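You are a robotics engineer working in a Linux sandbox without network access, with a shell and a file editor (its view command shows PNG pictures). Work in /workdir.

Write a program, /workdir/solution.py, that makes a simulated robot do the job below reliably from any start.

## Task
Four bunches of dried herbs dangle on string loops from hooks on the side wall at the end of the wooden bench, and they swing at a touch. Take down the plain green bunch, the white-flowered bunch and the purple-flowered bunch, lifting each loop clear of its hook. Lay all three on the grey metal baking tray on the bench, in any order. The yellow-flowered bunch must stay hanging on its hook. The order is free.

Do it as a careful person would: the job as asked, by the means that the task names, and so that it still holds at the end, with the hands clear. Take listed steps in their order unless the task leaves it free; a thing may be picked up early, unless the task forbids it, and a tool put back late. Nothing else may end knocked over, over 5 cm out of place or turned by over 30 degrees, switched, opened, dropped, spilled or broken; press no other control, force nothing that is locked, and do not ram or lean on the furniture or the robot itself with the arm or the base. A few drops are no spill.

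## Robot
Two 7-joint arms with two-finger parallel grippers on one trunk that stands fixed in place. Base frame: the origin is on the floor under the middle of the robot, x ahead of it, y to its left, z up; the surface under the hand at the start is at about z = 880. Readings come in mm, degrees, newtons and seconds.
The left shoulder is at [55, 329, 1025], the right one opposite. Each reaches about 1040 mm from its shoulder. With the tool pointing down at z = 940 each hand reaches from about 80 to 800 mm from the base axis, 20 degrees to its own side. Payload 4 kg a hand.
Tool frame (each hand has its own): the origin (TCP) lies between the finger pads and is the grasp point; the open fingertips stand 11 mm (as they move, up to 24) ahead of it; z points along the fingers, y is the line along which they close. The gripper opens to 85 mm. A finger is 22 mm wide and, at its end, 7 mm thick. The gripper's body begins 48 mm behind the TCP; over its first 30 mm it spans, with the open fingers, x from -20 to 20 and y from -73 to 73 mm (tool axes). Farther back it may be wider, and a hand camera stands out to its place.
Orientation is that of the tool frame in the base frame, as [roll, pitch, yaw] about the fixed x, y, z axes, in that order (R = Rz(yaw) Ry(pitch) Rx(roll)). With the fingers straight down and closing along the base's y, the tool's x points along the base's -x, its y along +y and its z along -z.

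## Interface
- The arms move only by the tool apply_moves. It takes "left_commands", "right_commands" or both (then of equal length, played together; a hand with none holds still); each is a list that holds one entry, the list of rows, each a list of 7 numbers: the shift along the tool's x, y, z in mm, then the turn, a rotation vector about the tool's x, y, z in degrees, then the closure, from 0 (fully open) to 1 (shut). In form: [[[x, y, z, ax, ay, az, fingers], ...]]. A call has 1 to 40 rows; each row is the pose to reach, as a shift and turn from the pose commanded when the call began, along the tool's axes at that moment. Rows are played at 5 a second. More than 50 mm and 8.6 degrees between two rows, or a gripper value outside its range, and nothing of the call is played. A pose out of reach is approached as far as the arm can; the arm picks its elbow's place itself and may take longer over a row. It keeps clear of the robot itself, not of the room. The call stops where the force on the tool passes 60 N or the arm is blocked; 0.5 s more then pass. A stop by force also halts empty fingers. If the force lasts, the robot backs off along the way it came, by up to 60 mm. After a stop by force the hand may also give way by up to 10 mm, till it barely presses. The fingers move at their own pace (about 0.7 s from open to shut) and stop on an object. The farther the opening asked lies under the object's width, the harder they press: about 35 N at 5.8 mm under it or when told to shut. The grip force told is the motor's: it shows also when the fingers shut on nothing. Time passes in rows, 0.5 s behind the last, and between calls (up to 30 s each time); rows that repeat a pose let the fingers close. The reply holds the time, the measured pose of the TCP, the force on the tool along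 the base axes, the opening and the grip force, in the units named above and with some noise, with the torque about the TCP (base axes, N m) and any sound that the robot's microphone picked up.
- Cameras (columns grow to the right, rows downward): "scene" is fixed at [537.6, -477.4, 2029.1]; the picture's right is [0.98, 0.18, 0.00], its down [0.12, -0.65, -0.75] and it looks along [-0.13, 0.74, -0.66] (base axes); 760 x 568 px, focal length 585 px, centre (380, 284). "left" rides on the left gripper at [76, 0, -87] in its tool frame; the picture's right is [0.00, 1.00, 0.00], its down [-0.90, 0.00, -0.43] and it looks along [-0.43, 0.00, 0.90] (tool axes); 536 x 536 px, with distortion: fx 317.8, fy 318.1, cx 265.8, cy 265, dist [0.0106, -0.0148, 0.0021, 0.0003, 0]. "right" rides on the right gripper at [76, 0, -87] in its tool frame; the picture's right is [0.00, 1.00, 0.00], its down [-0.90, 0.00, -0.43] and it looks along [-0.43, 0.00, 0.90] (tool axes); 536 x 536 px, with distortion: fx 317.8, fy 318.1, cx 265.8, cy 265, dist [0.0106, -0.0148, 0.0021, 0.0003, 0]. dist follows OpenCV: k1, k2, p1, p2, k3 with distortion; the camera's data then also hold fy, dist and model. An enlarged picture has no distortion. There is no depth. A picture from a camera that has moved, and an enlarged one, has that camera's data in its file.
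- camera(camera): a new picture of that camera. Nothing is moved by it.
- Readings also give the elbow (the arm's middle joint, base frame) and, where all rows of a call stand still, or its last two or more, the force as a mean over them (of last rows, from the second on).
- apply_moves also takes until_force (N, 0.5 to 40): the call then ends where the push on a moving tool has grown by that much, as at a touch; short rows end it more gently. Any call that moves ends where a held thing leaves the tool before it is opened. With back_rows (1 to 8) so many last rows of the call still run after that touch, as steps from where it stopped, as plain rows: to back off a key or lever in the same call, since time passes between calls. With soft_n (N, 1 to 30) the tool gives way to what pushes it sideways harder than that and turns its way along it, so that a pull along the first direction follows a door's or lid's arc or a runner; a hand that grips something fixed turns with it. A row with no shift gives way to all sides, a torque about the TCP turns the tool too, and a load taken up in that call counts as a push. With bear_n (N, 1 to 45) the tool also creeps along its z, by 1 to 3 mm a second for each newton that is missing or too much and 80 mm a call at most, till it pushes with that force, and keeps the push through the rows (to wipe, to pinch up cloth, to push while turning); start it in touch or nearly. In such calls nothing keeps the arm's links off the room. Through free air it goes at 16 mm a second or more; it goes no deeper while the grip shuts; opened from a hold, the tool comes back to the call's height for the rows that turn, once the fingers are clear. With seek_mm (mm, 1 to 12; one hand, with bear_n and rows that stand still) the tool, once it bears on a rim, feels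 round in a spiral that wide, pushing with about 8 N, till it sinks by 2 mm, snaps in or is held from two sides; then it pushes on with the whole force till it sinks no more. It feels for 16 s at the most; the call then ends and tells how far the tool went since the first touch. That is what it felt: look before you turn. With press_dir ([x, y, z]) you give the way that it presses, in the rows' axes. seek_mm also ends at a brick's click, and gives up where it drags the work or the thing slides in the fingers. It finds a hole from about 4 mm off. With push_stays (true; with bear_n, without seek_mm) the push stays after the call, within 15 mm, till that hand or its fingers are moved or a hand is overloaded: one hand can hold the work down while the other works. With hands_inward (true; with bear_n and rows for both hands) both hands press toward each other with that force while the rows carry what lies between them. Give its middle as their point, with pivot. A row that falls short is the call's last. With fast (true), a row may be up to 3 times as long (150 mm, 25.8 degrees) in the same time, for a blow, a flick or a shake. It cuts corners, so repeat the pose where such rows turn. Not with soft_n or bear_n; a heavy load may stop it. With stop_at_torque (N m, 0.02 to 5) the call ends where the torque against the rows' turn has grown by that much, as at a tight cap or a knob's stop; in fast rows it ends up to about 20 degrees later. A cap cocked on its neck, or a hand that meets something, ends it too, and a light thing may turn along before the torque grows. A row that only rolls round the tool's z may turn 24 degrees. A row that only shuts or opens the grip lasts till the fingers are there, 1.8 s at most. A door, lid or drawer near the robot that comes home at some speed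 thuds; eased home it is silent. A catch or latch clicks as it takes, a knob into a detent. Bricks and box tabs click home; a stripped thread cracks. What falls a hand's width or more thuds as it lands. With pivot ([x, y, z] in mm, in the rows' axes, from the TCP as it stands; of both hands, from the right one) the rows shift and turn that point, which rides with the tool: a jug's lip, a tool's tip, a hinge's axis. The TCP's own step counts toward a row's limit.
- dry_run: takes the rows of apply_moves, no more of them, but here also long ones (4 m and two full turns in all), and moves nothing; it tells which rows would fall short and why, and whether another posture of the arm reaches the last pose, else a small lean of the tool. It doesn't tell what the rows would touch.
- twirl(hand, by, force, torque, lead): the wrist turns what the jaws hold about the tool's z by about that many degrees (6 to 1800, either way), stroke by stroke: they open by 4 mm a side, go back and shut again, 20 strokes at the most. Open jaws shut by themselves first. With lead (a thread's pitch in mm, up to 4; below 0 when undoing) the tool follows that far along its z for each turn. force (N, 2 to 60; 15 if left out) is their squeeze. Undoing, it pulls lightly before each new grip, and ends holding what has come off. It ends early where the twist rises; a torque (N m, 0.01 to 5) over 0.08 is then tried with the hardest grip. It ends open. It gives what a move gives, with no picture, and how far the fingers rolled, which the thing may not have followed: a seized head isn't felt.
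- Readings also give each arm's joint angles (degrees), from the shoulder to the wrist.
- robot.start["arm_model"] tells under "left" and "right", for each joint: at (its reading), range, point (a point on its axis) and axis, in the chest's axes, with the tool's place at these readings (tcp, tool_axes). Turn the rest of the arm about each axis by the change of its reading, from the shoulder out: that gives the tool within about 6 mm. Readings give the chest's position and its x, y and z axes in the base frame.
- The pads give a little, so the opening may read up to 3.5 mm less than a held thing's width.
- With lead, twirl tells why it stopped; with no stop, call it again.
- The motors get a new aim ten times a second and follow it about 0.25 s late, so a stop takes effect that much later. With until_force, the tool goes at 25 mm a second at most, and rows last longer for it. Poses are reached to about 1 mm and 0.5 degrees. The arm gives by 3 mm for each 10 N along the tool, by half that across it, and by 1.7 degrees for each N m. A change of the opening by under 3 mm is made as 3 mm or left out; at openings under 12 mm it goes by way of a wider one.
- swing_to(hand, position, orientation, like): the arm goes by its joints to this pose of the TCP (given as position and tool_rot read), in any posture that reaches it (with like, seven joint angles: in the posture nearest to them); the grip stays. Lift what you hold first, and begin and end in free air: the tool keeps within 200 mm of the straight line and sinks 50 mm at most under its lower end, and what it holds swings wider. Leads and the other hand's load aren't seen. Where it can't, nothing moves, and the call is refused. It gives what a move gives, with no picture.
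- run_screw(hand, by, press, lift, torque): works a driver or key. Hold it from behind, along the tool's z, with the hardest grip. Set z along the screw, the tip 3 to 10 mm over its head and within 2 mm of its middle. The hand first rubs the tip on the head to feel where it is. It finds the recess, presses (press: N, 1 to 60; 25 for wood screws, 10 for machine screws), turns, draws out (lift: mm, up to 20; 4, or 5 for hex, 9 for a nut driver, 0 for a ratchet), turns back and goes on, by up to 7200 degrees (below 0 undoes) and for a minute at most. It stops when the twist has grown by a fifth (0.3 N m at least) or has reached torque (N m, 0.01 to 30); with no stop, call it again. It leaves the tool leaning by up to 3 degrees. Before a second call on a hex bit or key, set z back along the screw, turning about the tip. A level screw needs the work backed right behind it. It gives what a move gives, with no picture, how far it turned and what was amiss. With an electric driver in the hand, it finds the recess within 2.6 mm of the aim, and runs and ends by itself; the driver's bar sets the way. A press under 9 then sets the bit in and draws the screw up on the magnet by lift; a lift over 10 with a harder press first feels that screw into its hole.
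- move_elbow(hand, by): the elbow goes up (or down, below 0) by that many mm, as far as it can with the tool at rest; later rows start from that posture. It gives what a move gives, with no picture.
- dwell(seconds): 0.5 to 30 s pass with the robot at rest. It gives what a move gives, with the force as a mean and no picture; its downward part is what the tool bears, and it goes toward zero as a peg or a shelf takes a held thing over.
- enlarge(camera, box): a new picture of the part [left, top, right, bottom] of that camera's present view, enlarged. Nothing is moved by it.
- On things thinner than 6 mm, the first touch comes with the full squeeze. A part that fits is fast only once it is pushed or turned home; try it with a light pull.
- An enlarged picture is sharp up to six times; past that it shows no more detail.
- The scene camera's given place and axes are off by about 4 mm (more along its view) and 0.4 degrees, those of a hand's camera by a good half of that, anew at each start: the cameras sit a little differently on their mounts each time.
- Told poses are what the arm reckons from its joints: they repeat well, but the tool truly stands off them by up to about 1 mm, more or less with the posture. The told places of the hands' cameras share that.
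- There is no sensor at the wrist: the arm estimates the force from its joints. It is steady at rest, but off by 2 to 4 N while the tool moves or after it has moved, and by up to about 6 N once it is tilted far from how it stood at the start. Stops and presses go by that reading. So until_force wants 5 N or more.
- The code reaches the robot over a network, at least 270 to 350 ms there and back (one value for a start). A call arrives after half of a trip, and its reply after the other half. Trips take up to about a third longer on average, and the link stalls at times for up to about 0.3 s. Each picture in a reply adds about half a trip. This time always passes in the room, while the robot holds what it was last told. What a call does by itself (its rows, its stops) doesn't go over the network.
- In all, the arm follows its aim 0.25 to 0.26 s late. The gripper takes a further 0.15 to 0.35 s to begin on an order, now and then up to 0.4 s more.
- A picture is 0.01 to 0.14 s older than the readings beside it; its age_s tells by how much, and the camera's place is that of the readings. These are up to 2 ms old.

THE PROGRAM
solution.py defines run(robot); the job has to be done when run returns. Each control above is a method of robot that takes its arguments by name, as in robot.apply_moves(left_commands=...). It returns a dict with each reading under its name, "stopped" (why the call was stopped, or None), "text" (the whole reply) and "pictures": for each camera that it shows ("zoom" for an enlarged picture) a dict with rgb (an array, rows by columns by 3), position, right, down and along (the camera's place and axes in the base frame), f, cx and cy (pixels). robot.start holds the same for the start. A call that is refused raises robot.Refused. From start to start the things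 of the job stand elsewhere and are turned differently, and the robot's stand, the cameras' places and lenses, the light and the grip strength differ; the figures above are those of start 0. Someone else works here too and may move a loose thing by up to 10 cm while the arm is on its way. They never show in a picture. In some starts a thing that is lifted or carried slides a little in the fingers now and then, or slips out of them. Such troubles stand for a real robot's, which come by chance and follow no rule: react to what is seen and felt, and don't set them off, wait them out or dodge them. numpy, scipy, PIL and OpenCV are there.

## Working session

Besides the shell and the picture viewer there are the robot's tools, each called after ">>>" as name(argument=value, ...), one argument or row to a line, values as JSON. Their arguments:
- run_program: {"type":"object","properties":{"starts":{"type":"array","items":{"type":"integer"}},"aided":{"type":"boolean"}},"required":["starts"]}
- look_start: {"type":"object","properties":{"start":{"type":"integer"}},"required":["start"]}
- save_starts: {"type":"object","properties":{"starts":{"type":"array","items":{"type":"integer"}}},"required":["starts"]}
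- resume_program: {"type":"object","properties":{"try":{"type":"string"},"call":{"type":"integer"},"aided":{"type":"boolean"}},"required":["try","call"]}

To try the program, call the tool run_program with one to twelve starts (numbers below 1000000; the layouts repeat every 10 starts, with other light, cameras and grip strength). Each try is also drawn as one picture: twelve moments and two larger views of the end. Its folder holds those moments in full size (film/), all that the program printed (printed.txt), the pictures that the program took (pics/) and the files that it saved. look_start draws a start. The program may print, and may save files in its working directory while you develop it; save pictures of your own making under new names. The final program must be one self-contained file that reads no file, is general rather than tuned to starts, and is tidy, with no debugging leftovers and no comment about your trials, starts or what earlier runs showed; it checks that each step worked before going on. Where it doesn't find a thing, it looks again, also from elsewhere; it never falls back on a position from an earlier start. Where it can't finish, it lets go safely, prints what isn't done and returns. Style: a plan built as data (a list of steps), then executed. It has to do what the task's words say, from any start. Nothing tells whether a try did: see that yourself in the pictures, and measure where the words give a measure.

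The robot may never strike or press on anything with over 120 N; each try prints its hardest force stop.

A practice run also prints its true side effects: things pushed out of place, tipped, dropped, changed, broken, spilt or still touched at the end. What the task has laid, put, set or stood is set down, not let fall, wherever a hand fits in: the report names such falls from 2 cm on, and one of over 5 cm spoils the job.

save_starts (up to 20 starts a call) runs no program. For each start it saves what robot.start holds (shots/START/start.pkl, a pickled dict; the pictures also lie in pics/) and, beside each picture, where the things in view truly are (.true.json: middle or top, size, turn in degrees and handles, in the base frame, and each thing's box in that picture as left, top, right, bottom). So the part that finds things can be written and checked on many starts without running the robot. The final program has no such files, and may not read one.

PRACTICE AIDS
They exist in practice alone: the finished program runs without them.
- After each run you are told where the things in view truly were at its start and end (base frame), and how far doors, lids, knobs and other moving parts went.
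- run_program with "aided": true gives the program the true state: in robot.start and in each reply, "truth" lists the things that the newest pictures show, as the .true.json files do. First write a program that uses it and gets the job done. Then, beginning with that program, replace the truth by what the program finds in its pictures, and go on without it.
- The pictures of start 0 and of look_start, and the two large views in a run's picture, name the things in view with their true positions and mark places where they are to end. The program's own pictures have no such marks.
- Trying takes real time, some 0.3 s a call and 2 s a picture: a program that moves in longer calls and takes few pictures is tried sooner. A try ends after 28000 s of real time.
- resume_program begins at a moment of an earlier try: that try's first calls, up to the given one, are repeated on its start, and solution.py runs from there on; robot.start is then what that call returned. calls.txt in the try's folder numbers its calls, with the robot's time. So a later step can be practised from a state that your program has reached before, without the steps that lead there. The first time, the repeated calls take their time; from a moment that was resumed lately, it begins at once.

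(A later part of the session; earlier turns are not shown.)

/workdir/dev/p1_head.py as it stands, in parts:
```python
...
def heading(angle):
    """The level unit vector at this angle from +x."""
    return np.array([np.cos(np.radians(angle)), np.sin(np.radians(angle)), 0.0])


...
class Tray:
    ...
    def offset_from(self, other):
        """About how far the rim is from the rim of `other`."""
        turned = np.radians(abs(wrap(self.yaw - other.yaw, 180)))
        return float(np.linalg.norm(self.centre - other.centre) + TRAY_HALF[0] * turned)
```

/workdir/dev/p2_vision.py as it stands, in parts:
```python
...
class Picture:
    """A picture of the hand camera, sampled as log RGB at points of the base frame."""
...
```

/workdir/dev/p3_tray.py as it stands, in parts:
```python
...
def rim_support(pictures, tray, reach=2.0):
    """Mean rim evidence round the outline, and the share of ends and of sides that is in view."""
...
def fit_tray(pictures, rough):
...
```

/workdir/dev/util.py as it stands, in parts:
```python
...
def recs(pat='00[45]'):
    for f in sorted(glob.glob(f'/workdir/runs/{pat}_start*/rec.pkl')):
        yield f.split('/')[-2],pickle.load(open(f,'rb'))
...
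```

>>> run_program(
  starts=[9],
  aided=true,
)

```text
start 9: the program ran to its end; ended at 13 s after 7 calls; force stops 0; side effects: none; picture: runs/006_start9/film.png
truly, at the start (base frame, mm): dried mint bunch middle [190.0, 780.0, 1295.0], turned 0.0 degrees; baking tray middle [365.0, 303.0, 889.0], turned -92.0 degrees; dried yarrow bunch middle [320.0, 780.0, 1295.0], turned 0.0 degrees; dried oregano bunch middle [450.0, 780.0, 1295.0], turned 0.0 degrees; dried tansy bunch middle [580.0, 780.0, 1295.0], turned 0.0 degrees; pitter plunger middle [400.0, -390.0, 1045.0], slid to -0.0 (shut 0.0, open 36.0); cherry pitter middle [407.0, -390.0, 942.0], turned -90.0 degrees; cherry middle [329.0, -284.0, 894.0], turned -6.0 degrees; cherry middle [342.0, -268.0, 894.0], turned 86.0 degrees; cherry middle [316.0, -269.0, 894.0], turned -103.0 degrees; cherry middle [328.0, -252.0, 894.0], turned 176.0 degrees; cherry saucer middle [330.0, -270.0, 888.0], turned -90.0 degrees; jar steriliser lid middle [618.0, -100.0, 1104.0], turned to -0.0 degrees (shut 0.0, open 92.0); washed jar middle [330.0, -50.0, 939.0], turned -90.0 degrees; jar steriliser switch middle [474.0, -72.0, 914.0], turned to -12.0 degrees (shut -12.0, open 12.0); jar steriliser middle [621.0, -100.0, 985.0], turned -90.0 degrees
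truly, at the end (base frame, mm): dried mint bunch middle [190.0, 780.0, 1295.0], turned 0.0 degrees; baking tray middle [451.0, 289.0, 889.0], turned -92.0 degrees; dried yarrow bunch middle [320.0, 780.0, 1295.0], turned 0.0 degrees; dried oregano bunch middle [450.0, 780.0, 1295.0], turned 0.0 degrees; dried tansy bunch middle [580.0, 780.0, 1295.0], turned 0.0 degrees; pitter plunger middle [400.0, -390.0, 1045.0], slid to -0.0 (shut 0.0, open 36.0); cherry pitter middle [407.0, -390.0, 942.0], turned -90.0 degrees; cherry middle [329.0, -284.0, 894.0], turned -6.0 degrees; cherry middle [342.0, -268.0, 894.0], turned 86.0 degrees; cherry middle [316.0, -269.0, 894.0], turned -103.0 degrees; cherry middle [328.0, -252.0, 894.0], turned 176.0 degrees; cherry saucer middle [330.0, -270.0, 888.0], turned -90.0 degrees; seamer ram middle [640.0, 581.0, 1060.0], slid to 0.0 (shut 0.0, open 40.0); jar steriliser lid middle [618.0, -100.0, 1104.0], turned to -0.0 degrees (shut 0.0, open 92.0); jar seamer middle [655.0, 577.0, 1008.0], turned -90.0 degrees; washed jar middle [330.0, -50.0, 939.0], turned -90.0 degrees
truly, parts that move: pitter plunger slides from 0 (shut) to 36 (open) mm: -0 at the start, -0 to -0 on the way, -0 at the end; jar steriliser lid turns from 0 (shut) to 92 (open) degrees: -0 at the start, -0 to -0 on the way, -0 at the end; jar steriliser switch turns from -12 (shut) to 12 (open) degrees: -12 at the start, -12 to -12 on the way, -12 at the end; seamer lever turns from 0 (shut) to 85 (open) degrees: -0 at the start, -0 to -0 on the way, -0 at the end; seamer ram slides from 0 (shut) to 40 (open) mm: 0 at the start, 0 to 0 on the way, 0 at the end
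09.0], 'yaw': 0.0, 'tilt': 0, 'foot_top_z': [1141.0, 1450.0], 'handles': [[320.0, 780.0, 1367.0]]}, {'name': 'dried oregano bunch', 'centre': [450.0, 780.0, 1295.0], 'size': [84.0, 84.0, 309.0], 'yaw': 0.0, 'tilt': 0, 'foot_top_z': [1141.0, 1450.0], 'handles': [[450.0, 780.0, 1367.0]]}, {'name': 'dried tansy bunch', 'centre': [580.0, 780.0, 1295.0], 'size': [84.0, 84.0, 309.0], 'yaw': 0.0, 'tilt': 0, 'foot_top_z': [1141.0, 1450.0], 'handles': [[580.0, 780.0, 1367.0]]}, {'name': 'pitter plunger', 'centre': [400.0, -390.0, 1045.0], 'handles': [[400.0, -390.0, 1059.0]], 'moves': 'slides', 'axis': [0.0, 0.0, -1.0], 'now': -0.0, 'shut_open': [0.0, 36.0]}, {'name': 'cherry pitter', 'centre': [407.0, -390.0, 942.0], 'size': [80.0, 105.0, 125.0], 'yaw': -90.0, 'tilt': 0, 'foot_top_z': [880.0, 1005.0]}, {'name': 'cherry', 'centre': [329.0, -284.0, 894.0], 'size': [21.0, 20.0, 19.0], 'yaw': -6.0, 'tilt': 22, 'foot_top_z': [880.0, 908.0]}, {'name': 'cherry', 'centre': [342.0, -268.0, 894.0], 'size': [21.0, 20.0, 19.0], 'yaw': 86.0, 'tilt': 32, 'foot_top_z': [879.0, 909.0]}, {'name': 'cherry', 'centre': [316.0, -269.0, 894.0], 'size': [21.0, 20.0, 19.0], 'yaw': -103.0, 'tilt': 22, 'foot_top_z': [880.0, 908.0]}, {'name': 'cherry', 'centre': [328.0, -252.0, 894.0], 'size': [21.0, 20.0, 19.0], 'yaw': 176.0, 'tilt': 16, 'foot_top_z': [881.0, 907.0]}, {'name': 'cherry saucer', 'centre': [330.0, -270.0, 888.0], 'size': [120.0, 114.0, 16.0], 'yaw': -90.0, 'tilt': 0, 'foot_top_z': [880.0, 896.0]}, {'name': 'seamer lever', 'centre': [670.0, 541.0, 1218.0], 'handles': [[670.0, 541.0, 1267.0]], 'moves': 'turns', 'axis': [0.0, -1.0, 0.0], 'pivot': [670.0, 541.0, 1115.0], 'now': -0.0, 'shut_open': [0.0, 85.0]}, {'name': 'jar steriliser lid', 'centre': [618.0, -100.0, 1104.0], 'handles': [[479.0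, -100.0, 1098.0]], 'moves': 'turns', 'axis': [0.0, 1.0, 0.0], 'pivot': [757.0, -100.0, 1097.0], 'now': -0.0, 'shut_open': [0.0, 92.0]}, {'name': 'washed jar', 'centre': [330.0, -50.0, 939.0], 'size': [88.0, 88.0, 118.0], 'yaw': -90.0, 'tilt': 0, 'foot_top_z': [880.0, 998.0]}, {'name': 'jar steriliser switch', 'centre': [474.0, -72.0, 914.0], 'handles': [[470.0, -72.0, 913.0]], 'moves': 'turns', 'axis': [0.0, 1.0, 0.0], 'pivot': [476.0, -72.0, 914.0], 'now': -12.0, 'shut_open': [-12.0, 12.0]}], 'pictures': {}}
stopped in row 20 (left hand): the force on the tool changed by as much as was asked; the commanded pose now lies on the row's line, as far along as the tool got [369.6, 400.0, 908.3]
```

```bash
cd /workdir/dev && cat > t_near.py <<'E'
from util import *
exec(open('p1_head.py').read()+open('p2_vision.py').read()+open('p3_tray.py').read())
np.set_printoptions(suppress=True,precision=2,linewidth=220); warnings.simplefilter('ignore')
rng=np.random.default_rng(0); A=[];B=[]
def stat(p,t):
    out=[]
    for reach in (6.,9.):
        s=rim_support([p],t,reach); seen=np.isfinite(s).mean(1)>0.3
        out+=[np.nanmean(s),np.min(np.nanmean(s[seen],1)) if seen.any() else 0]
    sc,f=fit_tray([p],t); out+=[f.offset_from(t),np.nanmean(rim_support([p],f,3.))]
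    return out
for n,rec in recs():
    for i,r in enumerate(rec):
        if r['name']!='near': continue
        p=Picture(r['pic'],True); t=r['truth']['tray']; tt=Tray(np.r_[t['centre'][:2],898.],t['yaw'])
        A.append(stat(p,Tray(tt.centre+np.r_[rng.normal(0,2,2),0],tt.yaw)))
        for k in range(4): B.append(stat(p,Tray(tt.centre+heading(rng.uniform(0,360))*rng.uniform(30,100),tt.yaw+rng.normal(0,3))))
A=np.array(A);B=np.array(B)
print(np.nanpercentile(A,[0,5,50,95,100],axis=0));print(np.nanpercentile(B,[0,5,50,90,95,100],axis=0))
for M in (A,B): print((M[:,0]>0.4).mean(),((M[:,4]<15)&(M[:,5]>0.55)).mean())
E
python t_near.py
```

```text
[[ 0.16  0.07  0.33  0.09  0.98  0.28]
 [ 0.48  0.17  0.37  0.16  1.77  0.42]
 [ 0.65  0.52  0.62  0.42  4.78  0.75]
 [ 0.79  0.83  0.77  0.8   9.46  0.82]
 [ 0.86  0.91  0.87  0.89 18.74  0.83]]
[[  0.     0.     0.     0.     2.21   0.01]
 [  0.02   0.     0.03   0.     4.49   0.04]
 [  0.11   0.06   0.16   0.1   12.66   0.2 ]
 [  0.31   0.21   0.41   0.27  25.55   0.54]
 [  0.34   0.24   0.48   0.38  34.57   0.61]
 [  0.6    0.69   0.63   0.72 177.68   0.79]]
0.9787234042553191 0.851063829787234
0.03723404255319149 0.03723404255319149
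```

```bash
cd /workdir && python - <<'E'
for l in open('runs/006_start9/printed.txt'):
    if l.startswith('{'):
        d=eval(l); d.pop('truth',None); print(str(d)[:1500])
    else: print(l[:200])
E
```

```text
[-64.0, 6.9, -70.5, 70.7, 17.5, 107.3, -91.0]

{'stopped': None, 'text': 'left hand would fall short: row 9 (row 9: joint 6, 7 at its end (1 is at the shoulder); short by 7.0 mm and 5.0 degrees; another posture of the arm reaches the last pose)', 'left hand would fall short': 'row 9 (row 9: joint 6, 7 at its end (1 is at the shoulder); short by 7.0 mm and 5.0 degrees; another posture of the arm reaches the last pose)'}
{'stopped': None, 'text': 'left hand would fall short: row 11 (row 11: joint 6, 7 at its end (1 is at the shoulder); short by 1.0 mm and 7.0 degrees; another posture of the arm reaches the last pose)', 'left hand would fall short': 'row 11 (row 11: joint 6, 7 at its end (1 is at the shoulder); short by 1.0 mm and 7.0 degrees; another posture of the arm reaches the last pose)'}
{'stopped': None, 'text': 'every row is in reach', 'every row is in reach': '', 'pictures': {}}
stopped in row 20 (left hand): the force on the tool changed by as much as was asked; the commanded pose now lies on the row's line, as far along as the tool got [369.6, 400.0, 908.3]
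```

```bash
cd /workdir/dev && python -c "
from util import *
seen=set()
for n,rec in recs():
    s=int(n.split('start')[1])%10
    if s in seen: continue
    seen.add(s); T=rec[-1]['truth']
    print(s,'tansy',T['tansy']['centre'][:2],'tray',T['tray']['centre'][:2],T['tray']['yaw'],[(k,v['centre'],v.get('size'),v.get('yaw')) for k,v in T.items() if k in('jar seamer',) or 'capper' in k and 'size' in v],T['seamer ram']['centre'])
"
```

```text
0 tansy [580.0, 780.0] tray [453.0, 290.0] -83.0 [('bottle capper', [720.0, 230.0, 1053.0], [180.0, 180.0, 347.0], -90.0)] [640.0, 692.0, 1060.0]
2 tansy [530.0, 780.0] tray [320.0, 349.0] 2.0 [('jar seamer', [605.0, 500.0, 1008.0], [150.0, 190.0, 257.0], -90.0), ('bottle capper', [670.0, 230.0, 1053.0], [180.0, 180.0, 347.0], -90.0)] [590.0, 504.0, 1060.0]Traceback (most recent call last):
  File "<string>", line 8, in <module>
    print(s,'tansy',T['tansy']['centre'][:2],'tray',T['tray']['centre'][:2],T['tray']['yaw'],[(k,v['centre'],v.get('size'),v.get('yaw')) for k,v in T.items() if k in('jar seamer',) or 'capper' in k and 'size' in v],T['seamer ram']['centre'])
                                                                                                                                                                                                                       ~^^^^^^^^^^^^^^
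KeyError: 'seamer ram'
```

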